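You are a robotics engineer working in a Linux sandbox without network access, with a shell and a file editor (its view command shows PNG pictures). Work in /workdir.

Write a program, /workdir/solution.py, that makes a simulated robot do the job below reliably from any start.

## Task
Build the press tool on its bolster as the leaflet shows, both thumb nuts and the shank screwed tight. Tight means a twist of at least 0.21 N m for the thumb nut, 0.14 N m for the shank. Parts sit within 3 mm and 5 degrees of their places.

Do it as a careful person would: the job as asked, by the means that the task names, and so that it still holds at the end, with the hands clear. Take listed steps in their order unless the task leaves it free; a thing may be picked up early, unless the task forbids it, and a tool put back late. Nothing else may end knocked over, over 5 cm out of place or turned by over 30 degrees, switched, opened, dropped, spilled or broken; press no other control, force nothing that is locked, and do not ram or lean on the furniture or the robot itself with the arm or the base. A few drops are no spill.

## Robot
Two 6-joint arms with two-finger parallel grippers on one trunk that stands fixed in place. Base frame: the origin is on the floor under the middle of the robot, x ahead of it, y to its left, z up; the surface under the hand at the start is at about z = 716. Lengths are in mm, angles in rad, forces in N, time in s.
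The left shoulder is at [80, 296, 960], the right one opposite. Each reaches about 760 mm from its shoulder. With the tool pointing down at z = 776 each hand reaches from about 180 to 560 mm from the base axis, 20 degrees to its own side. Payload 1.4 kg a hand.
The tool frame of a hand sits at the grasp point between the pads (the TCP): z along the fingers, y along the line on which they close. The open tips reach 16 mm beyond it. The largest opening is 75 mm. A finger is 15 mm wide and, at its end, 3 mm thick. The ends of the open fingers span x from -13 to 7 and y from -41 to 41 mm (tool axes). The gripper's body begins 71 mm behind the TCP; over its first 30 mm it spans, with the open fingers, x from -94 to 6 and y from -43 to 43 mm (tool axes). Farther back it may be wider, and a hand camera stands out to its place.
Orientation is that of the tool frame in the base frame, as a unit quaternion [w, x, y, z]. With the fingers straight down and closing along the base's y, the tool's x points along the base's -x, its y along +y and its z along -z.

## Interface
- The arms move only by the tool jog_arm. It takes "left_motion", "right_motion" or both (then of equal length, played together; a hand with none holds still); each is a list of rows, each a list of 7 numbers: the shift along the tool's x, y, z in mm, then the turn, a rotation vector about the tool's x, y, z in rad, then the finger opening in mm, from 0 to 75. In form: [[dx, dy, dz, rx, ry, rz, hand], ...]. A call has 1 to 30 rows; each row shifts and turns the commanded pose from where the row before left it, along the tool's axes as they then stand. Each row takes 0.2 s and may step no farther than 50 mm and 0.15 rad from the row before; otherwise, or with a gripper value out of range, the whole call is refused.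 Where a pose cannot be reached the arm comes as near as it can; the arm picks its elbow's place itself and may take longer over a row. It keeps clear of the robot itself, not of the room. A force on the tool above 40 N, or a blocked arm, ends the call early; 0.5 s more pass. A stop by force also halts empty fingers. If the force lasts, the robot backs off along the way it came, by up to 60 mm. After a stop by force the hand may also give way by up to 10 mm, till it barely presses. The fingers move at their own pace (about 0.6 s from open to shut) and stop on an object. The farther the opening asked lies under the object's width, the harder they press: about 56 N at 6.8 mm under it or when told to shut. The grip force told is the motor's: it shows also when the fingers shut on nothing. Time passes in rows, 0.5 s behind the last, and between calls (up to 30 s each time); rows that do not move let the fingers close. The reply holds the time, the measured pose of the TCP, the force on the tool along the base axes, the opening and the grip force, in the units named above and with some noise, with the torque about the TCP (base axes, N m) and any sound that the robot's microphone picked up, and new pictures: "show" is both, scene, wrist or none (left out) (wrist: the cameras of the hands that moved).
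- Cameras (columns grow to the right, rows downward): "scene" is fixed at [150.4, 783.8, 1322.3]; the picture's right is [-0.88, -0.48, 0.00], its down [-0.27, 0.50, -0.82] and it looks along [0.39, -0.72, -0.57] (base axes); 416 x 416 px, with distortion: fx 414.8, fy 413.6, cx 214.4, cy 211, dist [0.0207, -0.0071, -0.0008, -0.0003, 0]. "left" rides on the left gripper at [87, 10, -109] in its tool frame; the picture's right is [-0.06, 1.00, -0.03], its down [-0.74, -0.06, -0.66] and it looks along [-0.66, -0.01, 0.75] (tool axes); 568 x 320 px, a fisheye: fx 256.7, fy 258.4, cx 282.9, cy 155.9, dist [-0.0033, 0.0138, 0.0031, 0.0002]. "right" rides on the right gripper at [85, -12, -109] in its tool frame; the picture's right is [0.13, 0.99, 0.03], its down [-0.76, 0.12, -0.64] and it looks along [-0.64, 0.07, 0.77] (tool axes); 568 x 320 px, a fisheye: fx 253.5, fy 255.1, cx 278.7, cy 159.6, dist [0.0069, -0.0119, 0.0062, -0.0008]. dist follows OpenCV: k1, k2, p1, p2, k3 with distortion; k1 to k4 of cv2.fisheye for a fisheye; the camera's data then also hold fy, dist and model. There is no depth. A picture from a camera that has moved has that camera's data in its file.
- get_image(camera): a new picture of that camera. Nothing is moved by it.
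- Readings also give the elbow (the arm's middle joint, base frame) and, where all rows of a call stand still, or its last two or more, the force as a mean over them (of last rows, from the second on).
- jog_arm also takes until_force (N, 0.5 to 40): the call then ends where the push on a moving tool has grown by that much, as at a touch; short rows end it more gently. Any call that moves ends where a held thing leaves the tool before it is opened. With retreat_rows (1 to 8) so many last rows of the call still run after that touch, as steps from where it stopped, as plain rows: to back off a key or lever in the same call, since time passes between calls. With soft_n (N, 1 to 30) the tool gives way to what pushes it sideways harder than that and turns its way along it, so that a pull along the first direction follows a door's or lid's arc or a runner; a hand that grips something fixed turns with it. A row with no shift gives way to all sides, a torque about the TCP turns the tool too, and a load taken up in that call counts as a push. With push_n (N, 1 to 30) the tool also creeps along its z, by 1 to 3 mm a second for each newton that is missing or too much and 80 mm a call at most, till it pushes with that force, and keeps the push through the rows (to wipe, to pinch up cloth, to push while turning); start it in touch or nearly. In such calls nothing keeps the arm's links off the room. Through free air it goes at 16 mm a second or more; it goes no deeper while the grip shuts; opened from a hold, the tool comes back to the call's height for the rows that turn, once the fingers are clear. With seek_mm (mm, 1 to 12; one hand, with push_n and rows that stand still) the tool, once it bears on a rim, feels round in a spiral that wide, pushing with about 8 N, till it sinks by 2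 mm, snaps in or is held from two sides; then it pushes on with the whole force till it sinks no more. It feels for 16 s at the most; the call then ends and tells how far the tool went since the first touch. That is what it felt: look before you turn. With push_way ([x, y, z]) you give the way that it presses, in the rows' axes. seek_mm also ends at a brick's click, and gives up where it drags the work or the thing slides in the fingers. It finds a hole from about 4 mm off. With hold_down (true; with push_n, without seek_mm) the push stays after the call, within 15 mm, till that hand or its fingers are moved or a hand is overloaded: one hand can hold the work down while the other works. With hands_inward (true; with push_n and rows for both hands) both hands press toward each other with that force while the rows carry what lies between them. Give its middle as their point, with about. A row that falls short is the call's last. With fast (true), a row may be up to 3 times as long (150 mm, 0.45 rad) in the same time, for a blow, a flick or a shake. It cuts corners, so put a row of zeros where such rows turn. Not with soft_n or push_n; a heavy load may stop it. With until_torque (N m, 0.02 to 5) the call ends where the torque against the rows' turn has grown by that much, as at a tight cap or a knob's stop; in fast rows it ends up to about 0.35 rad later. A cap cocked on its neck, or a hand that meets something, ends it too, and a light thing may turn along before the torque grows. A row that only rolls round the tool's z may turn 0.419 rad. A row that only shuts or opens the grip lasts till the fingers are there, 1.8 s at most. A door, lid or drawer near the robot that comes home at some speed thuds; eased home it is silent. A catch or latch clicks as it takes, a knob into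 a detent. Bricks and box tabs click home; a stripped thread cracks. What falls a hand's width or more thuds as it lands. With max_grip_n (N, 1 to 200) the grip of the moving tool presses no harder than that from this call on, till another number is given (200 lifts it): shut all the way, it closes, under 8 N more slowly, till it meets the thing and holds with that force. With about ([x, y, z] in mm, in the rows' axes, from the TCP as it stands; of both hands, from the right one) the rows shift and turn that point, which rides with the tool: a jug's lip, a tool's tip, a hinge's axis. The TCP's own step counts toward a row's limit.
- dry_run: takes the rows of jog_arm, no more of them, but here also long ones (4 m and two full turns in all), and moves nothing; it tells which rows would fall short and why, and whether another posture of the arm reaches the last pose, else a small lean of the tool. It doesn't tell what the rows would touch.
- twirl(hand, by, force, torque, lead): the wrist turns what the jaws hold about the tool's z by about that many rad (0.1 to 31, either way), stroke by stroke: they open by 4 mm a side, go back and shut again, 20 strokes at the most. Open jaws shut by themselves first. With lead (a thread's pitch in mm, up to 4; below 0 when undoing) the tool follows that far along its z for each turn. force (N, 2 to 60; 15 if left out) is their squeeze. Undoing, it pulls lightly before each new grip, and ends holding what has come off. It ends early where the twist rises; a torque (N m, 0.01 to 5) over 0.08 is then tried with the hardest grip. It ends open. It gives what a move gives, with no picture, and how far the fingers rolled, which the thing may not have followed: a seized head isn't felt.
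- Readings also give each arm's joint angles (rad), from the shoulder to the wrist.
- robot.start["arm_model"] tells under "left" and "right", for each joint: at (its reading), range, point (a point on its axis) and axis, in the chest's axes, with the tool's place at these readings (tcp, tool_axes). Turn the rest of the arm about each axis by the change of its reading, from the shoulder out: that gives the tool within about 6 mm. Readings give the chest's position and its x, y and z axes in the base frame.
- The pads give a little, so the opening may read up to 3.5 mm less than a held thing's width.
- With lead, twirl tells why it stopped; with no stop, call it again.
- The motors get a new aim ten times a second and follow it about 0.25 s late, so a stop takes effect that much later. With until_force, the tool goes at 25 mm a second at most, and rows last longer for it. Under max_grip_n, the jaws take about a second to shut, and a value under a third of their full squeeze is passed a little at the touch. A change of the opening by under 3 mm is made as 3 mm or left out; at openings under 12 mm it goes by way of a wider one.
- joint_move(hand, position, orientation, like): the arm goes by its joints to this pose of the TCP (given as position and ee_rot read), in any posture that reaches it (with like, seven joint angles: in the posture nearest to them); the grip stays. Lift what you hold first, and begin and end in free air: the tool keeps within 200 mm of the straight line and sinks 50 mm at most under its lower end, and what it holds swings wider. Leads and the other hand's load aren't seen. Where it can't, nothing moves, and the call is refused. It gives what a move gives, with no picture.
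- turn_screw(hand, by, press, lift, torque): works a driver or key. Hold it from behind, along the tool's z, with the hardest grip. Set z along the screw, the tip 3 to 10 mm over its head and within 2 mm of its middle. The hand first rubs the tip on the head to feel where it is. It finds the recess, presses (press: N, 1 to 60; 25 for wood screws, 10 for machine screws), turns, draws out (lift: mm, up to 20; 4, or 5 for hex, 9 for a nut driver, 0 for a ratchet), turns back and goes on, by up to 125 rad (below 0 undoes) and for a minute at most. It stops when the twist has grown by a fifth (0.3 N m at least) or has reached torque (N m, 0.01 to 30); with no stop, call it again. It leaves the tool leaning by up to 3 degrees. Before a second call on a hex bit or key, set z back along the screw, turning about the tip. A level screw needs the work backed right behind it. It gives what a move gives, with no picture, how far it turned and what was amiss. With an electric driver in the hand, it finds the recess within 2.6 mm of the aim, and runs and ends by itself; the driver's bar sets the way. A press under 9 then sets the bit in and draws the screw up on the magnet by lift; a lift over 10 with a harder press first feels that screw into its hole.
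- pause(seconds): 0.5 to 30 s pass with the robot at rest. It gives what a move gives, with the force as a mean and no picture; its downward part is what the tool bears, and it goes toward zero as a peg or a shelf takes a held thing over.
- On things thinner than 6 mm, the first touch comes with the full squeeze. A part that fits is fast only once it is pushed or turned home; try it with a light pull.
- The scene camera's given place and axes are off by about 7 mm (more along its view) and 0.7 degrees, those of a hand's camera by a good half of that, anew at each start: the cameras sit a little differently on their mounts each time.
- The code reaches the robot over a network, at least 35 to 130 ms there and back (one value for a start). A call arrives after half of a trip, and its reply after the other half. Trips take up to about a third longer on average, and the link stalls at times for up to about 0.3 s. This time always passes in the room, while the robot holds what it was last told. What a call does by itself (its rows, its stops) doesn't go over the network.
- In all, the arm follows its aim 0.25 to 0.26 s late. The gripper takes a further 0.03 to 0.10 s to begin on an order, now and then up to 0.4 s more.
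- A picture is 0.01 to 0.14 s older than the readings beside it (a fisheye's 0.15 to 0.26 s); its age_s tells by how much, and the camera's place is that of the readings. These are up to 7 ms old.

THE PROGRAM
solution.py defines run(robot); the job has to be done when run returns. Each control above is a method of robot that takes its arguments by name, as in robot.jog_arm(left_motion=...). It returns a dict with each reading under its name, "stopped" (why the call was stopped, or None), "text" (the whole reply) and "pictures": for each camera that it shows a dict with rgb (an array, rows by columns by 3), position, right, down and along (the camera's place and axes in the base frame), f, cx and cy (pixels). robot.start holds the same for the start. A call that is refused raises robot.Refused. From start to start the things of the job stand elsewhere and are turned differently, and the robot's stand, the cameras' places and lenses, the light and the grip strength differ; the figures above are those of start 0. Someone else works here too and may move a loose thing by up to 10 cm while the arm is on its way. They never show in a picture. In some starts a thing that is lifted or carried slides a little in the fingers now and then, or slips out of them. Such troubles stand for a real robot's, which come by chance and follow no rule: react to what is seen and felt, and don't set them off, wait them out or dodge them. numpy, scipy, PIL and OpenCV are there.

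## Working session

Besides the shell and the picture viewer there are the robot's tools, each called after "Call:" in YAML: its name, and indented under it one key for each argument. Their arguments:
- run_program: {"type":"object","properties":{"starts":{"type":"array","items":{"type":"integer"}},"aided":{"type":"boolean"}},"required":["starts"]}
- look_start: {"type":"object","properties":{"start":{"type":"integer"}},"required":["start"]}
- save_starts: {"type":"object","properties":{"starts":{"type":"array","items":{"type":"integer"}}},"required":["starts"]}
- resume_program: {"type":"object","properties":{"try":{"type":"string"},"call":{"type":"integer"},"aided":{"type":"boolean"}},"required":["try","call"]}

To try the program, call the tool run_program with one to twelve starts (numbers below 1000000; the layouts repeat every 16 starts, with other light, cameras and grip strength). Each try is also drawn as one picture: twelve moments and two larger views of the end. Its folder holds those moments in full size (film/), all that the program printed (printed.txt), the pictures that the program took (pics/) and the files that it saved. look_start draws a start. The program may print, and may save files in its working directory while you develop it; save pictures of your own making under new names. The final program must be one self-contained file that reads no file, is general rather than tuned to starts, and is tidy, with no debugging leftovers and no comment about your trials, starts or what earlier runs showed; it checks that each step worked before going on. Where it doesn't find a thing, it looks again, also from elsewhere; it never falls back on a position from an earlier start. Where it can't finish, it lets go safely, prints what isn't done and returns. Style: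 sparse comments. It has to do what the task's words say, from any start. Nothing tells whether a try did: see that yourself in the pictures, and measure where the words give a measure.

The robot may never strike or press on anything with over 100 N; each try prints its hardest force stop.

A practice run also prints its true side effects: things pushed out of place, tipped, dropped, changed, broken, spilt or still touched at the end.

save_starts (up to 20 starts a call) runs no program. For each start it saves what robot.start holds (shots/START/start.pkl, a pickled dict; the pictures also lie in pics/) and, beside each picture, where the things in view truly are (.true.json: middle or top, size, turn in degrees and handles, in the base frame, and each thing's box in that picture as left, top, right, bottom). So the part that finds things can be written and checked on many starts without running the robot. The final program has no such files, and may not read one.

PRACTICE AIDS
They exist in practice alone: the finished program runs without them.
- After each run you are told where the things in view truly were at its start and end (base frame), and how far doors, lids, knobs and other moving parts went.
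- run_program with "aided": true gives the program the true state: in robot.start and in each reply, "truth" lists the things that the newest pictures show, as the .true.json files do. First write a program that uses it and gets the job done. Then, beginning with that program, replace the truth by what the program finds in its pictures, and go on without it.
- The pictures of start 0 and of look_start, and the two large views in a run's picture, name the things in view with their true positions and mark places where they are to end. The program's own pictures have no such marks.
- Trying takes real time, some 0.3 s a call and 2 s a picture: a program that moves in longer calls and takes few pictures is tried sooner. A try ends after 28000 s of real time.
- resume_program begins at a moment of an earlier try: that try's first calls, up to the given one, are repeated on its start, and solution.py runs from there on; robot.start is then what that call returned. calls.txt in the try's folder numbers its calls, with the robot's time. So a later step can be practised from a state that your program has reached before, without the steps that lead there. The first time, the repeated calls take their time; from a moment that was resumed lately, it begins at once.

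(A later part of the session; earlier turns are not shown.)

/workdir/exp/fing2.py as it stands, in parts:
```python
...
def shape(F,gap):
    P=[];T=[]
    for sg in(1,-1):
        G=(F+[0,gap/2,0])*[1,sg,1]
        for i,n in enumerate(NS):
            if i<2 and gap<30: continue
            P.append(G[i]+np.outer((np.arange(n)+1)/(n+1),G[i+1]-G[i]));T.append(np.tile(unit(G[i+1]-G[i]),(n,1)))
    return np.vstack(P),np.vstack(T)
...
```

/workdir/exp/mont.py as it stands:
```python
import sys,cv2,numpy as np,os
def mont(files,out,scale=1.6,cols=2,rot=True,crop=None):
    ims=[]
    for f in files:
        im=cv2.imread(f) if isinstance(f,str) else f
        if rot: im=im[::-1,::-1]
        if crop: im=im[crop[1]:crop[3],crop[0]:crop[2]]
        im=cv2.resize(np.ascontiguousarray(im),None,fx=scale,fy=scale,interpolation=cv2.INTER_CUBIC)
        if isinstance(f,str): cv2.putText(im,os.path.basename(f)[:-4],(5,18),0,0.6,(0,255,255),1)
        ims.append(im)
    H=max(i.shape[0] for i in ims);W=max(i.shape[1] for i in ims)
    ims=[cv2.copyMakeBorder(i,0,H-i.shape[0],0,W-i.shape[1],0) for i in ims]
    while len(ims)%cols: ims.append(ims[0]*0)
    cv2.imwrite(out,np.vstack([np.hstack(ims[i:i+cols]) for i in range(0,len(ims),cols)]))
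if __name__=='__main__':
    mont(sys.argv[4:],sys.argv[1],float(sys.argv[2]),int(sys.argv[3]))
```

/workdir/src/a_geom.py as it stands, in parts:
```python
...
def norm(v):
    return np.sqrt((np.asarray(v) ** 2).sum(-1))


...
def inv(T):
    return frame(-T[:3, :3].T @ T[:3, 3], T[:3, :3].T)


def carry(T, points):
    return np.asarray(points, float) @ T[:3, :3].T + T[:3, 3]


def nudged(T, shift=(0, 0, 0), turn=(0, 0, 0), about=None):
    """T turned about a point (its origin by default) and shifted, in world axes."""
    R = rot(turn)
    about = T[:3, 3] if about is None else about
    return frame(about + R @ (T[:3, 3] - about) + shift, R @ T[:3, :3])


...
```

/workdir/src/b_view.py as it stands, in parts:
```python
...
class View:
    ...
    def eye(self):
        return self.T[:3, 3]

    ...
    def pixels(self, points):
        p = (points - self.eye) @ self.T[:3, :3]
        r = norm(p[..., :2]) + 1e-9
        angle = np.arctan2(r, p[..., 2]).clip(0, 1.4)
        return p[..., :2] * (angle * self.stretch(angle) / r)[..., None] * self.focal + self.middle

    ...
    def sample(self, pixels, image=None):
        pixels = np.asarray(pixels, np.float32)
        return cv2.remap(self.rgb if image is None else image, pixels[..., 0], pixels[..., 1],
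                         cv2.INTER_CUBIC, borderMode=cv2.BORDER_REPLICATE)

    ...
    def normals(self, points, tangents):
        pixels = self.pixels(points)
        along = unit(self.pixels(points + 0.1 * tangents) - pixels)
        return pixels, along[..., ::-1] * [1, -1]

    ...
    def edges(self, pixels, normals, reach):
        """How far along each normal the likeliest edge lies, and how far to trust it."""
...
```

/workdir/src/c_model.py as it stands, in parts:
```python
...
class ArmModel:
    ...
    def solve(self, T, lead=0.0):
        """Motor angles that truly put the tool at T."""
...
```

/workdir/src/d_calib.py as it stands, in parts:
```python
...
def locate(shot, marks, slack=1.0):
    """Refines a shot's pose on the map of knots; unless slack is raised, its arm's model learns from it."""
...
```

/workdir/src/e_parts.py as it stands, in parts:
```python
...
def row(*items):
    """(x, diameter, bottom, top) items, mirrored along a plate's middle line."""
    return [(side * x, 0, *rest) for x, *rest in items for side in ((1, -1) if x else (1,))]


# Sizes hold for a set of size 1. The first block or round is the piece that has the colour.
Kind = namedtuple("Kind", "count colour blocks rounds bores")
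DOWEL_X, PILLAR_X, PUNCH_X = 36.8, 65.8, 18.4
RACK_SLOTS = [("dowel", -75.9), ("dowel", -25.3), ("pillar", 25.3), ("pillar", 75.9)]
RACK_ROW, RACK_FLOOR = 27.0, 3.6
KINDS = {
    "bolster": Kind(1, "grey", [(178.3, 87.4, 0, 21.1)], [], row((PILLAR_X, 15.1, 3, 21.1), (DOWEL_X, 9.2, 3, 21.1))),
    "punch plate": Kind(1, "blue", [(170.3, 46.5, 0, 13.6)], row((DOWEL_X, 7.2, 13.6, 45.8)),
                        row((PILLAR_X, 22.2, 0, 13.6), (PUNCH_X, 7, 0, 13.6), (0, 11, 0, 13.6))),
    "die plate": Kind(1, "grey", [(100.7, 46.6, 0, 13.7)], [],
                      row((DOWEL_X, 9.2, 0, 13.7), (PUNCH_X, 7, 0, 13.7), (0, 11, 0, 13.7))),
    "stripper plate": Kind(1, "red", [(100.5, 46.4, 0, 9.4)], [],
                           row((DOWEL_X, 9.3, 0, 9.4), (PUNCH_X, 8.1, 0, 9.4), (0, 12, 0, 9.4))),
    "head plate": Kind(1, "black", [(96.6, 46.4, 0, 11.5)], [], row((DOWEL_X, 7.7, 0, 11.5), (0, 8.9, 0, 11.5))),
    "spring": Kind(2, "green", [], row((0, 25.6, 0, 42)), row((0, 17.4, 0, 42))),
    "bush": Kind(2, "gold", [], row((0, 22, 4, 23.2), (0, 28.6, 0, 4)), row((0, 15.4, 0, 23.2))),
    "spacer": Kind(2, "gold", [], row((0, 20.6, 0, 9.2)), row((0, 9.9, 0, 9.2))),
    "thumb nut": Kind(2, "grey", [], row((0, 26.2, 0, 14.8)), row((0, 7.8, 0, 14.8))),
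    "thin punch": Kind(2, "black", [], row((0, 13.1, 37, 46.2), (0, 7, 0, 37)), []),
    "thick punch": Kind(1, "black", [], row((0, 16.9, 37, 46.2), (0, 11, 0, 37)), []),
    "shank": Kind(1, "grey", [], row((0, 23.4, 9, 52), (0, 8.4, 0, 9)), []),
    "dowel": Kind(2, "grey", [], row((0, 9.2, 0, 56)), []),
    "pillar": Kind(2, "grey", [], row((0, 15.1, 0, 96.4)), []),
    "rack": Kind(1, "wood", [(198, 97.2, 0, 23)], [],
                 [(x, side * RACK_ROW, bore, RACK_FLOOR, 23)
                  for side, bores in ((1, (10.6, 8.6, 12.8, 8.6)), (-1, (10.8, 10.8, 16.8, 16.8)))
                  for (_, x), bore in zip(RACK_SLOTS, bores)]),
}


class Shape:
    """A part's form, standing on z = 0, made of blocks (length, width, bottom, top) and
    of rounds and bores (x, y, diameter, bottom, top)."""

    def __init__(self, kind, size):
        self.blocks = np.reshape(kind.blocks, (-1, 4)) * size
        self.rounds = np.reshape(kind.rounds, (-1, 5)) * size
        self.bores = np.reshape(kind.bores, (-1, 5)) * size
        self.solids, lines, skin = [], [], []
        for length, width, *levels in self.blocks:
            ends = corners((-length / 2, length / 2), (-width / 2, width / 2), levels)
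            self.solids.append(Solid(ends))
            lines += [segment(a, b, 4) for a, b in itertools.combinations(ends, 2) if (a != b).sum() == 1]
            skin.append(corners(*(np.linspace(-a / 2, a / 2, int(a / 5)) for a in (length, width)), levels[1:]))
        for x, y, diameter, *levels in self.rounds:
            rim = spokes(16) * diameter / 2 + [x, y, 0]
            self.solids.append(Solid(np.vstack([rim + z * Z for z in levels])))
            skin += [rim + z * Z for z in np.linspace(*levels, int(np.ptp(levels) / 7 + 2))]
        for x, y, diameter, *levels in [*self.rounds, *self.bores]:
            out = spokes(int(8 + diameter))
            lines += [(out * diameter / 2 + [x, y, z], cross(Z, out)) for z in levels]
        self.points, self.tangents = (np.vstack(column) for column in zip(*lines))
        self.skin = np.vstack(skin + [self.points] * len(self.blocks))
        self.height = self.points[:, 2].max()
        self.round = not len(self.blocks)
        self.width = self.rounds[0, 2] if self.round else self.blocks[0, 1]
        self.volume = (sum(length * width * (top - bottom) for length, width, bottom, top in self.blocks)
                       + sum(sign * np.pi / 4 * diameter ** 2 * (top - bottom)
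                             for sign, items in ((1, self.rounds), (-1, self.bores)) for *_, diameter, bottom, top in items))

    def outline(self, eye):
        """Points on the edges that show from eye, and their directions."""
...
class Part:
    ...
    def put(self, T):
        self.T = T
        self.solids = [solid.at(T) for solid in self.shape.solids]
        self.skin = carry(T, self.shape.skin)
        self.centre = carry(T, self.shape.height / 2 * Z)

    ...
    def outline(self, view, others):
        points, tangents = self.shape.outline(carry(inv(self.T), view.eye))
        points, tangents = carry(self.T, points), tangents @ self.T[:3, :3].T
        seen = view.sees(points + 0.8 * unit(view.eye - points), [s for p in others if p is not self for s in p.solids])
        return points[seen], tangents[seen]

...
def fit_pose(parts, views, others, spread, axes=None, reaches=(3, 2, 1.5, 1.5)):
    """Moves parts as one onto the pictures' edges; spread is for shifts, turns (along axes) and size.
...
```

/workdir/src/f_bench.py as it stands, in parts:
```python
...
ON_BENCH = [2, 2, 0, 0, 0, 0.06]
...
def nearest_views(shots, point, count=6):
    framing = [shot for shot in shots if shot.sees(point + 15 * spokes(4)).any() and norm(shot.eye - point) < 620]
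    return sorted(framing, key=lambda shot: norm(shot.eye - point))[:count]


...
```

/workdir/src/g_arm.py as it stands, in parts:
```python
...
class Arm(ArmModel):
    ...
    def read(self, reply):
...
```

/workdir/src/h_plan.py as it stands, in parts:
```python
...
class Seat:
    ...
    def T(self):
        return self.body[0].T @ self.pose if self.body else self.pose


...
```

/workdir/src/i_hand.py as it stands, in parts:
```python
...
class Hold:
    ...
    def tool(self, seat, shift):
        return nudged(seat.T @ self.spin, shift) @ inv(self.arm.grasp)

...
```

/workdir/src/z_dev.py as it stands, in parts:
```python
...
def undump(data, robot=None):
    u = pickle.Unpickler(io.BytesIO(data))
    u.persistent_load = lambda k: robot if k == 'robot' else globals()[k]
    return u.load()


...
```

View /workdir/pics/v1.png

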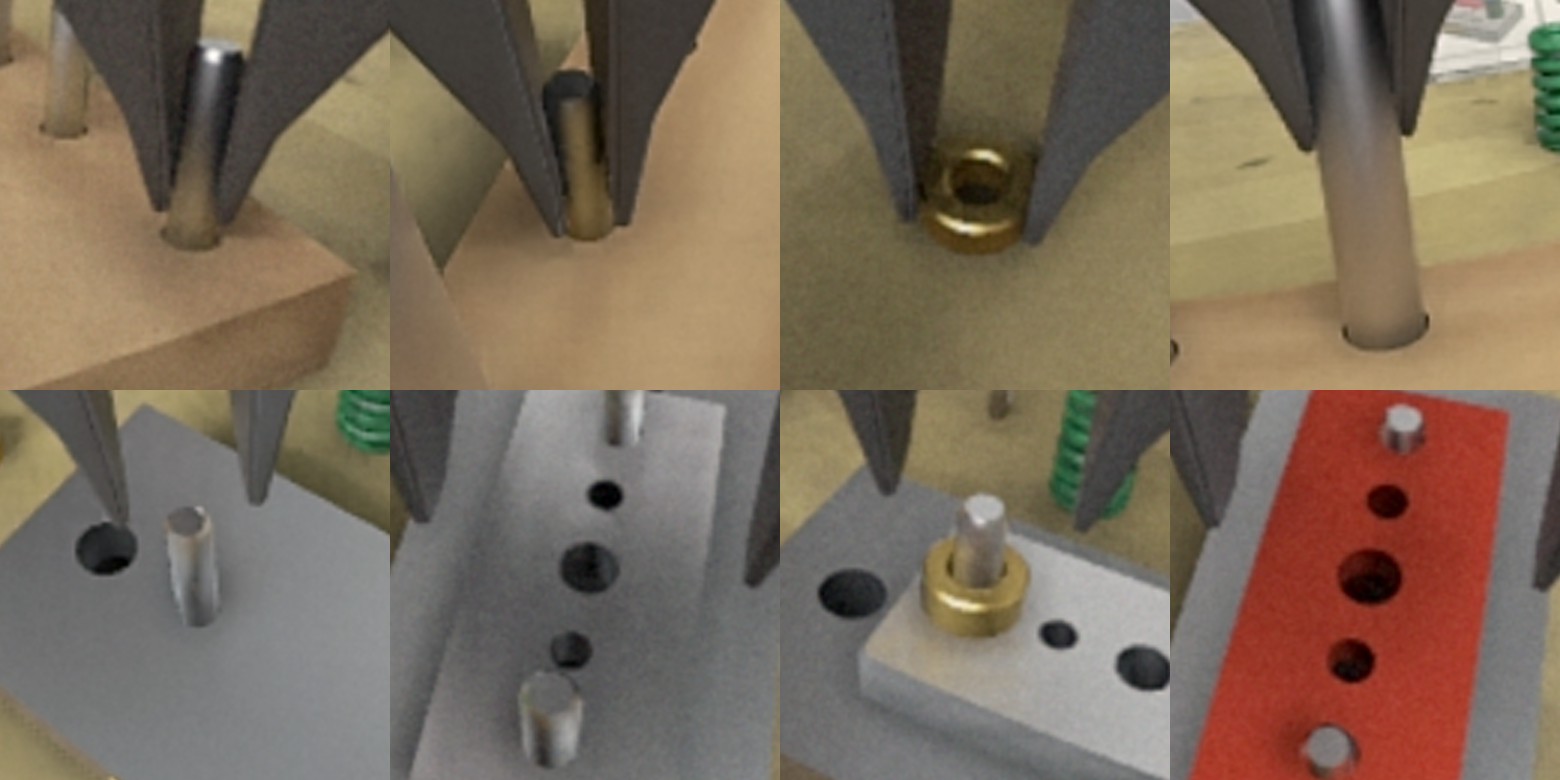

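```bash
cd /workdir && export OMP_NUM_THREADS=1; ls shots | head -30 | tr '\n' ' '; cat > exp/ratios.py <<'EOF'
import re,numpy as np,glob,json
from scipy.optimize import linprog
D={}
for d in glob.glob('/workdir/shots/*'):
    s=int(d.split('/')[-1])%16
    for f in glob.glob(d+'/**/*.true.json',recursive=True):
        j=json.load(open(f))
        for t in (j if isinstance(j,list) else j.get('things',[])):
            D[(s,t['name'])]=t['size']
names=sorted({n for _,n in D});print(names)
keys=[(n,k) for n in names for k in range(3)]
A=[];b=[]
for (s,n),sz in D.items():
    for k in range(3):
        r=np.zeros(16+len(keys));r[s]=1;r[16+keys.index((n,k))]=1
        A+= [r,-r];b+=[np.log(sz[k]+.505),-np.log(sz[k]-.505)]
A=np.array(A);b=np.array(b)
# slack
n=A.shape[1];i0=16+keys.index(('punch plate',0))
bounds=[(None,None)]*n;bounds[i0]=(np.log(170.2),)*2
r=linprog(np.r_[np.zeros(n),np.ones(len(b))],A_ub=np.c_[A,-np.eye(len(b))],b_ub=b,bounds=bounds+[(0,None)]*len(b))
sl=r.x[n:];print('viol',sl.sum())
for i in np.flatnonzero(sl>1e-6): print(np.flatnonzero(A[i])[0],keys[np.flatnonzero(A[i])[1]-16],round(sl[i],4))
b=b+sl+1e-7
def rng(i):
    c=np.zeros(n);c[i]=1
    return [float(np.exp(linprog(s*c,A_ub=A,b_ub=b,bounds=bounds).x[i]).round(3)) for s in(1,-1)]
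print([rng(s) for s in range(16)])
for nm in names: print(nm,sum(1 for k in D if k[1]==nm),[rng(16+keys.index((nm,k))) for k in range(3)])
EOF
python exp/ratios.py; head -c 600 $(ls shots/0/pics/*.true.json | head -1)
```

```text
0 1 10 11 12 13 14 15 16 18 2 3 32 34 4 5 50 6 7 8 9 ['brass spacer', 'bronze guide bush', 'die plate', 'guide pillar', 'long dowel', 'pillar spring', 'punch plate', 'stripper plate', 'thick punch', 'thin punch']
viol 0.0
[[0.955, 0.961], [1.002, 1.008], [1.002, 1.008], [0.996, 1.002], [0.984, 0.99], [0.996, 1.002], [1.031, 1.037], [1.013, 1.019], [1.002, 1.008], [1.002, 1.008], [0.996, 1.002], [1.025, 1.031], [0.996, 1.002], [1.008, 1.014], [1.008, 1.014], [0.984, 0.99]]
brass spacer 16 [[21.208, 21.343], [21.208, 21.343], [9.591, 9.956]]
bronze guide bush 16 [[28.933, 29.282], [28.933, 29.282], [23.181, 23.328]]
die plate 16 [[100.315, 100.923], [46.317, 46.698], [13.471, 13.723]]
guide pillar 16 [[15.089, 15.299], [15.089, 15.299], [96.322, 97.047]]
long dowel 16 [[9.423, 9.545], [9.423, 9.545], [55.757, 56.401]]
pillar spring 16 [[26.448, 26.615], [26.448, 26.615], [42.419, 42.682]]
punch plate 16 [[170.2, 170.2], [46.317, 46.698], [46.317, 46.698]]
stripper plate 16 [[100.315, 100.923], [46.317, 46.698], [9.591, 9.956]]
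thick punch 16 [[16.966, 17.272], [16.966, 17.272], [46.317, 46.698]]
thin punch 16 [[13.238, 13.403], [13.238, 13.403], [46.317, 46.698]]
{"time_s": 0.0, "things": [{"name": "guide pillar", "centre": [561.0, 391.0, 766.0], "size": [15.0, 15.0, 93.0], "yaw": -12.0, "tilt": 0, "foot_top_z": [720.0, 813.0]}, {"name": "long dowel", "centre": [549.0, 296.0, 747.0], "size": [9.0, 9.0, 54.0], "yaw": 9.0, "tilt": 0, "foot_top_z": [720.0, 774.0], "box": [303, 135, 310, 150]}, {"name": "brass spacer", "centre": [502.0, 198.0, 721.0], "size": [20.0, 20.0, 9.0], "yaw": 85.0, "tilt": 0, "foot_top_z": [716.0, 725.0], "box": [247, 110, 258, 121]}, {"name": "pillar spring", "centre": [385.0, 346.0, 737.0], "size": [25.0, 25.0, 41.0], "yaw": 147
```

```bash
cd /workdir && export OMP_NUM_THREADS=1; cp -r src src_010; cat > exp/t21.py <<'EOF'
exec(open('/workdir/exp/off.py').read())
np.set_printoptions(precision=1)
R='/workdir/runs/010_start'+sys.argv[1]
job,shots=undump(open(R+'/0075_survey.pkl','rb').read());b=job.bench
print(b.size)
for f in sorted(glob.glob(R+'/*_sight.pkl'))[:int(sys.argv[2])]:
    shot,parts,part,seat=undump(open(f,'rb').read())
    w0=shot.wobble.copy();T0=shot.tool.copy()
    n=locate(shot,b.marks,4)
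    d=shot.tool@inv(T0)
    p=seat.T[:3,3]*[1,1,0]
    print(f[-14:-10],shot.arm.side[0],part.name[:5],n,'wob',shot.wobble*[1,1,1,1e3,1e3,1e3],'at seat',carry(d,p)-p,'lead',(shot.lead*1e3).round())
EOF
python exp/t21.py 7 16; python exp/t21.py 10 28
```

```text
1.0206489202727178
0090 l dowel 8 wob [-0.1  0.4  0.3  1.6  2.7 -1.2] at seat [0.2 0.2 0.1] lead [ -1.  12.  15. -20. -10. -10.]
0094 l dowel 9 wob [ 1.3 -0.8  0.3 -2.8 -2.  -0.1] at seat [ 1.9 -1.3  0.2] lead [ 4. -3. -4. -8.  4. -3.]
0121 l dowel 13 wob [-0.6  0.3 -0.1  2.3  4.1 -1.5] at seat [ 0.1 -0.1 -0. ] lead [ -4.  22.   2.  -8.  -4. -11.]
0123 l dowel 11 wob [ 0.1  1.3 -0.4  1.3  3.6  2.3] at seat [ 0.8  0.9 -0.3] lead [ 0.  2. -3. -6.  6.  6.]
0126 l dowel 13 wob [ 0.6  0.5 -0.2 -1.2  0.7  1.6] at seat [ 1.5 -0.1 -0.1] lead [ 2. -0. -2.  1.  3.  6.]
0152 r die p 9 wob [ 0.4 -0.3  0.3  1.2  0.6  1.6] at seat [ 0.2 -0.1 -0. ] lead [  0.   2.   1. -34. -27. -13.]
0154 r die p 9 wob [ 1.1 -0.5  0.1 -0.8 -0.6 -0.1] at seat [ 1.  -0.5 -0.2] lead [  3. -25. -14. -26.  -5.   7.]
0160 r die p 9 wob [ 1.4 -0.9  0.3 -1.3 -0.4 -0.7] at seat [ 1.3 -0.9 -0.1] lead [  3. -21. -17. -15.  -4.   6.]
0168 r die p 8 wob [ 1.1 -0.8  0.3 -2.5  0.2 -1.4] at seat [ 0.9 -0.9 -0.1] lead [  3. -22. -17. -15.  -2.   6.]
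0175 r die p 8 wob [ 0.7 -0.4  0.4 -2.2 -2.  -1.8] at seat [ 0.8 -0.5  0.1] lead [  4. -17. -16. -17.  -5.   4.]
0183 r die p 8 wob [ 0.8 -0.5  0.3 -0.2 -0.3 -0.8] at seat [ 0.7 -0.4  0. ] lead [  2. -23. -17. -18.  -7.   8.]
0190 r die p 8 wob [ 0.8 -0.7  0.1 -1.4 -1.1 -0.8] at seat [ 0.8 -0.7 -0.3] lead [  4. -21. -15. -15.  -0.   9.]
0194 r die p 8 wob [ 0.7 -0.3  0.2 -1.7 -0.5  0. ] at seat [ 0.6 -0.3 -0.1] lead [  5. -25. -16. -17.  -1.   7.]
0206 r die p 8 wob [ 0.5 -0.1  0.4 -2.1 -1.2 -1.1] at seat [ 0.5 -0.2  0.1] lead [  4. -25. -15. -17.  -5.   7.]
0209 r die p 9 wob [ 0.6 -0.5  0.5 -2.6 -1.7 -1.1] at seat [ 0.6 -0.6  0.1] lead [  6. -24. -15. -15.   1.   9.]
0213 r die p 8 wob [ 0.9 -0.3  0.1 -2.4 -1.  -0.7] at seat [ 0.9 -0.4 -0.2] lead [  4. -24. -16. -12.   1.   4.]
0.9960393927268809
0092 r dowel 6 wob [-0.1  0.1  0.1 -1.5 -0.5  2.5] at seat [-0.2 -0.2 -0. ] lead [  7.  21.  14. -28.  -7. -10.]
0096 r dowel 7 wob [ 1.2  0.3  0.7 -2.1  0.6 -1. ] at seat [1.1 0.  0.6] lead [  4.  -4.  -4. -13.   6.  -6.]
0104 r dowel 6 wob [ 0.4  0.9  0.7  0.8 -1.8  2.1] at seat [0.5 0.8 0.6] lead [ 6. -3. -3. -8. 12. 10.]
0133 l dowel 11 wob [1.4 0.6 0.  1.2 5.3 2.4] at seat [ 0.5 -0.2  0. ] lead [  6.  25.  -1. -10. -16.   8.]
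0135 l dowel 11 wob [ 3.   0.4  0.4 -1.2  1.7  4. ] at seat [ 2.3 -0.5  0.4] lead [  5. -11.  11. -18.   5.   4.]
0145 l dowel 10 wob [ 4.5 -0.5  1.7 -4.1 -2.1  4.4] at seat [ 4.1 -1.6  1.6] lead [ 3. -2.  0. -5.  6.  2.]
0171 r die p 6 wob [-0.1 -0.4 -0.1 -0.8 -0.1 -2.4] at seat [ 0.  -0.  -0.1] lead [ -3.  -3.   5. -18. -28.  13.]
0176 r die p 4 wob [ 0.1  0.2  0.8  2.4  1.  -0.7] at seat [0.2 0.9 0.8] lead [  4. -17. -13.  -8. -14.   7.]
0199 r space 9 wob [-0.7  0.6 -0.   0.   3.1  2.7] at seat [ 0.   0.2 -0. ] lead [  2.  29.  -2. -13.   1.  -7.]
0202 r space 7 wob [ 0.6  0.7 -0.1  1.4 -2.8 -1.3] at seat [ 1.9  0.4 -0.2] lead [ 6.  6. -3. -5.  7.  9.]
0227 r space 14 wob [ 0.1 -0.   0.  -1.   1.1  0.2] at seat [ 0. -0.  0.] lead [ 10.  19.  14. -19.  -6.  -3.]
0232 r space 12 wob [ 0.5  0.1 -0.1  1.4  0.4 -0.9] at seat [ 0.5  0.3 -0.1] lead [ 7.  4. -2. -6.  6. 10.]
0242 r space 14 wob [ 0.8 -0.3  0.   0.4  1.1 -0.7] at seat [ 0.8 -0.1  0. ] lead [ 5.  8. -3. -6.  6.  9.]
0264 r strip 6 wob [-1.   0.5 -0.3 -3.  -2.4  2.1] at seat [-0.2 -0.  -0.2] lead [  9.  20.   3.  -9. -15.  17.]
0269 r strip 6 wob [ 0.6  0.2  0.1 -0.3  1.3 -3.2] at seat [1.  0.  0.3] lead [  5.  -5. -10.  -5.  -2.   9.]
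0275 r strip 6 wob [-0.5  0.1 -0.  -3.1 -2.5 -1.2] at seat [ 0.1 -0.4  0.1] lead [  6. -13.  -9.   0.  -0.  10.]
0299 l pilla 8 wob [ 1.1  0.4  0.2 -1.5 -1.1 -0.3] at seat [ 0.3  0.  -0.1] lead [  5.  -2.  27. -37.  -2.  -7.]
0304 l pilla 7 wob [ 1.6 -0.4  1.7 -4.4 -3.6  0.9] at seat [ 1.1 -1.1  1.3] lead [  4. -11. -11. -13.   6.   5.]
0314 l pilla 7 wob [ 0.6 -1.2  1.4 -6.1 -4.  -4.8] at seat [ 0.  -2.1  1.1] lead [  6.  -8.  -7. -17.   3.   4.]
0323 l pilla 6 wob [ 0.  -1.4  1.7 -5.  -5.3 -2.7] at seat [-0.4 -2.2  1.4] lead [  6.  -5. -12. -16.   8.   4.]
0326 l pilla 5 wob [-0.6 -1.4  1.7 -5.3 -5.  -3.3] at seat [-1.  -2.2  1.4] lead [  6.  11. -44.   9.   4.   5.]
0330 l pilla 6 wob [ 0.9 -0.4  1.4 -7.3 -3.7 -4.1] at seat [ 0.4 -1.4  1. ] lead [  4.  -8.  -8. -16.   5.   5.]
0339 l pilla 6 wob [-0.7 -1.7  1.7 -5.6 -3.9 -6.5] at seat [-1.2 -2.5  1.4] lead [  7.  -4. -23.  -3.   7.   4.]
0349 l pilla 6 wob [-1.2 -1.7  1.8 -4.8 -4.6 -3.7] at seat [-1.6 -2.5  1.4] lead [  5.   2. -20.  -3.   5.   6.]
0359 l pilla 6 wob [-0.2 -1.7  1.5 -7.8 -4.  -5.8] at seat [-0.8 -2.7  1.2] lead [  5.  -2.  -9. -14.   6.   6.]
0366 l pilla 5 wob [-0.9 -3.   1.3 -5.6 -2.6 -4.4] at seat [-1.6 -3.8  1. ] lead [  7.  -4.  -5. -12.   8.   4.]
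0376 l pilla 6 wob [-1.1 -1.3  1.9 -4.7 -6.  -3.4] at seat [-1.5 -2.   1.6] lead [  5. -13.  -8. -18.   3.   6.]
0390 l pilla 5 wob [-0.1 -0.9  1.9 -5.9 -4.7 -5.2] at seat [-0.6 -1.8  1.6] lead [  5. -10. -11. -27.   5.   7.]
```

```bash
cd /workdir && export OMP_NUM_THREADS=1; python - <<'EOF'
import re
s=open('src/e_parts.py').read()
a=s.index('# Sizes hold');b=s.index('class Shape')
s=s[:a]+'''# Sizes hold for a set of size 1. The first block or round is the piece that has the colour.
Kind = namedtuple("Kind", "count colour blocks rounds bores bevel", defaults=[0.0])
DOWEL_X, PILLAR_X, PUNCH_X = 38, 68, 19
RACK_SLOTS = [("dowel", -78), ("dowel", -26), ("pillar", 26), ("pillar", 78)]
RACK_ROW, RACK_FLOOR = 28, 4
KINDS = {
    "bolster": Kind(1, "grey", [(184, 90, 0, 22)], [], row((PILLAR_X, 16, 4, 22), (DOWEL_X, 10, 4, 22))),
    "punch plate": Kind(1, "blue", [(176, 48, 0, 14)], row((DOWEL_X, 7.5, 14, 48)),
                        row((PILLAR_X, 23.2, 0, 14), (PUNCH_X, 7.5, 0, 14), (0, 11.5, 0, 14)), 0.7),
    "die plate": Kind(1, "grey", [(104, 48, 0, 14)], [], row((DOWEL_X, 10, 0, 14), (PUNCH_X, 7.5, 0, 14), (0, 11.5, 0, 14))),
    "stripper plate": Kind(1, "red", [(104, 48, 0, 10)], [],
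                           row((DOWEL_X, 10, 0, 10), (PUNCH_X, 8.6, 0, 10), (0, 12.6, 0, 10))),
    "head plate": Kind(1, "black", [(100, 48, 0, 12)], [], row((DOWEL_X, 8.2, 0, 12), (0, 9.4, 0, 12))),
    "spring": Kind(2, "green", [], row((0, 26.8, 0, 44)), row((0, 18, 0, 44))),
    "bush": Kind(2, "gold", [], row((0, 23, 4, 24), (0, 30, 0, 4)), row((0, 16.2, 0, 24)), 0.7),
    "spacer": Kind(2, "gold", [], row((0, 22, 0, 10)), row((0, 10.6, 0, 10)), 0.8),
    "thumb nut": Kind(2, "grey", [], row((0, 27.5, 0, 15.5)), row((0, 8.2, 0, 15.5)), 0.8),
    "thin punch": Kind(2, "black", [], row((0, 13.8, 38, 48), (0, 7.3, 0, 38)), [], 0.7),
    "thick punch": Kind(1, "black", [], row((0, 17.8, 38, 48), (0, 11.3, 0, 38)), [], 0.7),
    "shank": Kind(1, "grey", [], row((0, 24.2, 9.5, 54), (0, 8.8, 0, 9.5)), [], 0.7),
    "dowel": Kind(2, "grey", [], row((0, 9.8, 0, 58)), [], 1.0),
    "pillar": Kind(2, "grey", [], row((0, 15.8, 0, 100)), [], 1.0),
    "rack": Kind(1, "wood", [(204, 100, 0, 24)], [],
                 [(x, side * RACK_ROW, bore, RACK_FLOOR, 24)
                  for side, bores in ((1, (11, 9, 13.2, 9)), (-1, (11.3, 11.3, 17.3, 17.3)))
                  for (_, x), bore in zip(RACK_SLOTS, bores)]),
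}


'''+s[b:]
s=s.replace('''        for x, y, diameter, *levels in [*self.rounds, *self.bores]:
''','''        for x, y, diameter, *levels in [*self.rounds + kind.bevel * np.array([0, 0, -1, 0.5, -0.5]), *self.bores]:
''')
open('src/e_parts.py','w').write(s)
EOF
cat >> exp/off.py <<'EOF'
def renew(parts,size):
    shapes={n:Shape(k,size) for n,k in KINDS.items()}
    for p in parts:
        p.shape=shapes[p.name];p.put(p.T)
def fit_dims(name,size,cases,reaches=(3,2,1.5,1.5,1.5),pose_sd=(2,2,1,.006,.006,.03),fixed=()):
    """cases: list of (views, part, others): each has its own 6-dof pose; dims shared; + edge bias px"""
    kind=KINDS[name];slots=[]
    for fi,field in enumerate(('blocks','rounds','bores')):
        arr=np.array(getattr(kind,field),float)
        for i,r in enumerate(arr):
            for j in range(len(r)):
                if r[j]==0 or (fi>0 and j<2) or (fi==2 and j==3 and r[j]>0 and name in('bolster','rack')): continue
                lev=j>=len(r)-2
                key=('z',r[j]) if lev else (field,j,r[j])
                if key not in [k for k,_ in slots]: slots.append((key,[]))
                dict(slots)[key].append((field,i,j))
    nd=len(slots)
    def mk(d):
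        a={f:np.array(getattr(kind,f),float) for f in('blocks','rounds','bores')}
        for (k,ws),v in zip(slots,d):
            for f,i,j in ws:a[f][i,j]+=v
        return kind._replace(**a)
    d=np.zeros(nd+1)+1e-3;xs=np.zeros((len(cases),6));T0=[p.T for _,p,_ in cases]
    sd=np.r_[[1e-3 if k in fixed or k[-1] in fixed else 1. for k,_ in slots],0.5,np.tile(pose_sd,len(cases))]
    for reach in reaches:
        JJ=[];M=[];W=[];cache={}
        for c,(views,part,others) in enumerate(cases):
            sz=size[c] if np.ndim(size) else size
            if sz not in cache: cache[sz]=[Shape(mk(d[:nd]+e),sz) for e in np.vstack([np.zeros(nd),1e-5*np.eye(nd)])]
            S=cache[sz];T=nudged(T0[c],xs[c,:3],xs[c,3:])
            for v in views:
                o=[]
                for s in S: part.shape=s;part.put(T);o.append(part.outline(v,others))
                part.shape=S[0];part.put(T)
                P,t=o[0]
                if not len(P) or any(len(a)!=len(P) for a,_ in o): continue
                px,nm=v.normals(P,t);m,w=v.edges(px,nm,reach)
                e=px+m[:,None]*nm;a=norm(v.sample((e+1.5*nm)[None]))[0];b=norm(v.sample((e-1.5*nm)[None]))[0];sg=(a-b)/(a+b)
                J=np.zeros((len(P),len(sd)))
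                for k in range(nd): J[:,k]=((v.pixels(o[k+1][0])-px)*nm).sum(1)/1e-5
                J[:,nd]=sg
                for k in range(6):
                    u=np.eye(6)[k]*1e-5;J[:,nd+1+6*c+k]=((v.pixels(carry(nudged(T,u[:3],u[3:])@inv(T),P))-px)*nm).sum(1)/1e-5
                JJ.append(J);M.append(m-sg*d[nd]);W.append(w)
        J=np.vstack(JJ);m=np.concatenate(M);w=np.concatenate(W);x=np.r_[d,xs.ravel()];st=0*x
        for width in np.linspace(reach,.3*reach,5):
            ww=8*w/(1+((m-J@st)/width)**2)**2;H=(J.T*ww)@J+np.diag(sd**-2.);st=np.linalg.solve(H,(J.T*ww)@m-x/sd**2)
        d+=st[:nd+1];xs+=st[nd+1:].reshape(-1,6)
    e=np.sqrt(np.diag(np.linalg.inv(H)))
    print(name,len(cases),' '.join(f'{k[0][:2]}{k[-1]:g}>{k[-1]+v:.2f}({s:.2f})' for (k,_),v,s in zip(slots,d,e) if s>2e-3),'bias %.2f'%d[nd],'rms %.2f'%np.sqrt((ww*(m-J@st)**2).sum()/ww.sum()))
    return xs
EOF
cat > exp/t22.py <<'EOF'
exec(open('/workdir/exp/off.py').read())
C={}
for s in (5,7,10):
    R=f'/workdir/runs/010_start{s}'
    job,shots=undump(open(R+'/0075_survey.pkl','rb').read());size=job.bench.size*.967
    last=None
    for f in sorted(glob.glob(R+'/0*.pkl')):
        if 'state' in f or 'survey' in f: continue
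        d=undump(open(f,'rb').read());shot,parts,part=d[:3]
        if 'sight' in f and last=='sight': continue
        last='sight' if 'sight' in f else ''
        renew(parts,size)
        ps=[part]+[p for p in parts if p.name in(('bolster',) if len(d)>3 else ('rack',) if part.name in('dowel','pillar') else ())]
        for p in ps: C.setdefault(p.name,[]).append(((([shot],p,parts)),size))
for n,c in C.items():
    if n in('dowel','pillar'): continue
    xs=fit_dims(n,[s for _,s in c],[a for a,_ in c],pose_sd=(2,2,2,.01,.01,.03))
    if n!='bolster':print('   dz',xs[:,2])
EOF
python exp/t22.py
```

```text
rack 16 bl204>204.04(0.06) bl100>99.97(0.04) z24>23.53(0.08) bo11>11.88(0.05) bo9>9.92(0.06) bo13.2>13.90(0.06) bo11.3>11.95(0.04) bo17.3>18.12(0.04) bias -0.32 rms 0.13
   dz [0.15 0.8  0.88 0.94 0.68 0.78 0.15 0.56 0.12 0.49 0.65 0.35 0.41 0.37 0.72 0.8 ]
bolster 31 bl184>184.02(0.05) bl90>89.99(0.04) z22>21.71(0.07) bo16>16.39(0.05) bo10>10.40(0.06) bias -0.25 rms 0.14
die plate 11 bl104>103.97(0.06) bl48>48.02(0.05) z14>14.06(0.08) bo10>10.68(0.03) bo7.5>8.49(0.04) bo11.5>12.51(0.04) bias -0.43 rms 0.15
   dz [-0.38  0.83  1.03  1.96 -0.4  -0.9  -0.85 -0.33 -0.04  0.14 -0.28]
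spacer 16 ro22>22.70(0.08) z10>9.01(0.07) bo10.6>10.71(0.06) bias -0.09 rms 0.20
   dz [-0.43  0.4   0.8  -0.6  -0.28  0.47 -0.06 -0.81  0.53 -0.67  0.35 -0.67  0.29  1.44  0.95  0.84]
stripper plate 8 bl104>104.03(0.07) bl48>48.05(0.05) z10>10.05(0.15) bo10>10.64(0.04) bo8.6>9.46(0.04) bo12.6>13.49(0.05) bias -0.35 rms 0.15
   dz [-0.35 -0.15 -0.17  1.71 -0.31 -0.16 -0.25  1.71]
```

```bash
cd /workdir && export OMP_NUM_THREADS=1; python - <<'EOF'
s=open('src/e_parts.py').read()
for a,b in [('(PILLAR_X, 16, 4, 22), (DOWEL_X, 10, 4, 22)','(PILLAR_X, 16.4, 4, 22), (DOWEL_X, 10.4, 4, 22)'),
 ('[], row((DOWEL_X, 10, 0, 14), (PUNCH_X, 7.5, 0, 14), (0, 11.5, 0, 14)))','[],\n                      row((DOWEL_X, 10.6, 0, 14), (PUNCH_X, 8.5, 0, 14), (0, 12.5, 0, 14)))'),
 ('(DOWEL_X, 10, 0, 10), (PUNCH_X, 8.6, 0, 10), (0, 12.6, 0, 10)','(DOWEL_X, 10.6, 0, 10), (PUNCH_X, 9.5, 0, 10), (0, 13.5, 0, 10)'),
 ('(11, 9, 13.2, 9)), (-1, (11.3, 11.3, 17.3, 17.3))','(12, 10, 14, 10)), (-1, (12, 12, 18, 18))'),
 ('(0, 7.3, 0, 38)','(0, 7.8, 0, 38)'),('(0, 11.3, 0, 38)','(0, 11.8, 0, 38)'),
 ('(PILLAR_X, 23.2, 0, 14), (PUNCH_X, 7.5, 0, 14), (0, 11.5, 0, 14)','(PILLAR_X, 24.4, 0, 14), (PUNCH_X, 8.5, 0, 14), (0, 12.5, 0, 14)'),
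 ('(DOWEL_X, 8.2, 0, 12), (0, 9.4, 0, 12)','(DOWEL_X, 9, 0, 12), (0, 10.2, 0, 12)')]:
    assert a in s,a;s=s.replace(a,b)
open('src/e_parts.py','w').write(s)
EOF
cat exp/t13.py; ls exp/cache; cat > exp/t23.py <<'EOF'
exec(open('/workdir/exp/off.py').read())
C={}
for s in (5,7,10):
    R=f'/workdir/runs/010_start{s}'
    job,shots=undump(open(R+'/0075_survey.pkl','rb').read());size=job.bench.size*.967;parts=job.bench.parts
    renew(parts,size)
    f=[fit_pose([p],nearest_views(shots,p.centre,8),parts,ON_BENCH+[.04])[0][6] for p in parts if not p.shape.round]
    print(s,size,np.array(f)*100,[p.name for p in parts if not p.shape.round])
    size*=1+np.median(f);renew(parts,size)
    for p in parts: C.setdefault(p.name,[]).append(((nearest_views(shots,p.centre,6),p,parts),size))
for n,c in C.items():
    xs=fit_dims(n,[s for _,s in c],[a for a,_ in c],pose_sd=(2,2,.2,.002,.002,.03) if n!='shank' else (2,2,1,.03,.03,.03))
EOF
python exp/t23.py
```

```text
from off import *
import off
L=[]
off.note=lambda *a:L.append(a)
for s in map(int,sys.argv[1:]):
    arms,shots,marks,truth=load_survey(s);off.calibrate=lambda shots:marks;L.clear()
    t=time.time();b=Bench(shots);t1=time.time();b.find(shots);t2=time.time()
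    pickle.dump(b,open(f'cache/b{s}.pkl','wb'))
    A=np.array([t['centre'][:2] for t in truth]);B=np.array([min([p.centre[:2] for p in b.named(t['name'].replace('brass ','').replace('bronze guide ','').replace('guide ','').replace('long ','').replace('pillar s','s'))] or [np.zeros(2)],key=lambda c:norm(c-t['centre'][:2])) for t in truth])
    M=cv2.estimateAffinePartial2D(A,B)[0];r=norm(A@M[:,:2].T+M[:,2]-B)
    print(s,'t',round(t1-t),round(t2-t1),'size',round(b.size,3),'missing',b.missing(),'bad',[(t['name'],x.round(1)) for t,x in zip(truth,r) if x>1.3],'leaf',b.leaflet.points[[0,2],:2].round().ravel())
    print('   low',[(a[1],float(a[2]),*a[3][:2].tolist()) for a in L if a[4] and a[2]<0.35],'next',[(a[1],float(a[2]),*a[3][:2].tolist(),a[5]) for a in L if not a[4] and (a[2]>0.3 or a[5] and a[2]>0.1)])
b0.pkl
b1.pkl
b10.pkl
b11.pkl
b2.pkl
b3.pkl
b4.pkl
b5.pkl
b6.pkl
b7.pkl
b8.pkl
b9.pkl
dims0.pkl
dims6.pkl
dimsb0.pkl
dimsb6.pkl
s0.pkl
s1.pkl
s10.pkl
s11.pkl
s2.pkl
s3.pkl
s4.pkl
s5.pkl
s6.pkl
s7.pkl
s8.pkl
s9.pkl
5 0.9676238079999603 [ 0.36  0.03  0.13 -0.01 -0.1   0.01] ['rack', 'stripper plate', 'bolster', 'punch plate', 'head plate', 'die plate']
7 0.9869675059037181 [ 0.02 -0.12  0.03  0.04 -0.28  0.65] ['rack', 'stripper plate', 'punch plate', 'bolster', 'head plate', 'die plate']
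10 0.9631700927668938 [ 0.1  -0.17 -0.01  0.21 -0.08  0.03] ['rack', 'stripper plate', 'punch plate', 'die plate', 'head plate', 'bolster']
rack 3 bl204>204.13(0.04) bl100>99.92(0.04) z24>23.81(0.07) bo12>11.87(0.06) bo10>9.73(0.07) bo14>13.81(0.08) bo18>18.21(0.05) bias -0.24 rms 0.16
dowel 6 ro9.8>9.65(0.04) z58>58.68(0.10) bias 1.45 rms 0.23
pillar 6 ro15.8>15.22(0.03) z100>100.46(0.10) bias 1.49 rms 0.27
stripper plate 3 bl104>104.00(0.05) bl48>48.03(0.04) z10>9.91(0.07) bo10.6>10.20(0.08) bo9.5>8.97(0.08) bo13.5>13.07(0.09) bias -0.22 rms 0.14
bolster 3 bl184>184.10(0.05) bl90>89.93(0.04) z22>22.00(0.11) bo16.4>16.27(0.09) bo10.4>10.19(0.09) bias -0.20 rms 0.16
punch plate 3 bl176>176.13(0.04) bl48>48.22(0.03) z14>13.65(0.05) ro7.5>7.97(0.03) z48>46.99(0.07) bo24.4>23.29(0.05) bo8.5>7.70(0.06) bo12.5>11.79(0.07) bias -0.06 rms 0.15
head plate 3 bl100>100.15(0.05) bl48>48.13(0.04) z12>11.94(0.08) bo9>8.56(0.08) bo10.2>9.77(0.08) bias -0.19 rms 0.15
die plate 3 bl104>103.97(0.06) bl48>48.03(0.05) z14>14.24(0.07) bo10.6>10.32(0.08) bo8.5>8.10(0.09) bo12.5>12.19(0.09) bias -0.34 rms 0.14
spring 6 ro26.8>26.44(0.03) z44>42.18(0.06) bo18>18.87(0.07) bias -0.40 rms 0.24
thumb nut 6 ro27.5>27.24(0.06) z15.5>15.48(0.09) bo8.2>9.39(0.12) bias -0.43 rms 0.24
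thin punch 6 ro13.8>14.46(0.04) z38>37.28(0.11) z48>48.62(0.09) ro7.8>7.81(0.06) bias -0.40 rms 0.20
thick punch 3 ro17.8>18.45(0.06) z38>37.31(0.13) z48>48.67(0.12) ro11.8>11.62(0.08) bias -0.48 rms 0.18
spacer 6 ro22>22.47(0.04) z10>9.05(0.08) bo10.6>10.61(0.11) bias 0.00 rms 0.24
bush 6 ro23>20.87(0.04) z4>0.58(0.07) z24>24.28(0.07) ro30>30.10(0.04) bo16.2>16.38(0.07) bias -0.26 rms 0.25
shank 3 ro24.2>24.51(0.07) z9.5>8.28(0.12) z54>53.01(0.12) ro8.8>9.97(0.25) bias -0.18 rms 0.24
```

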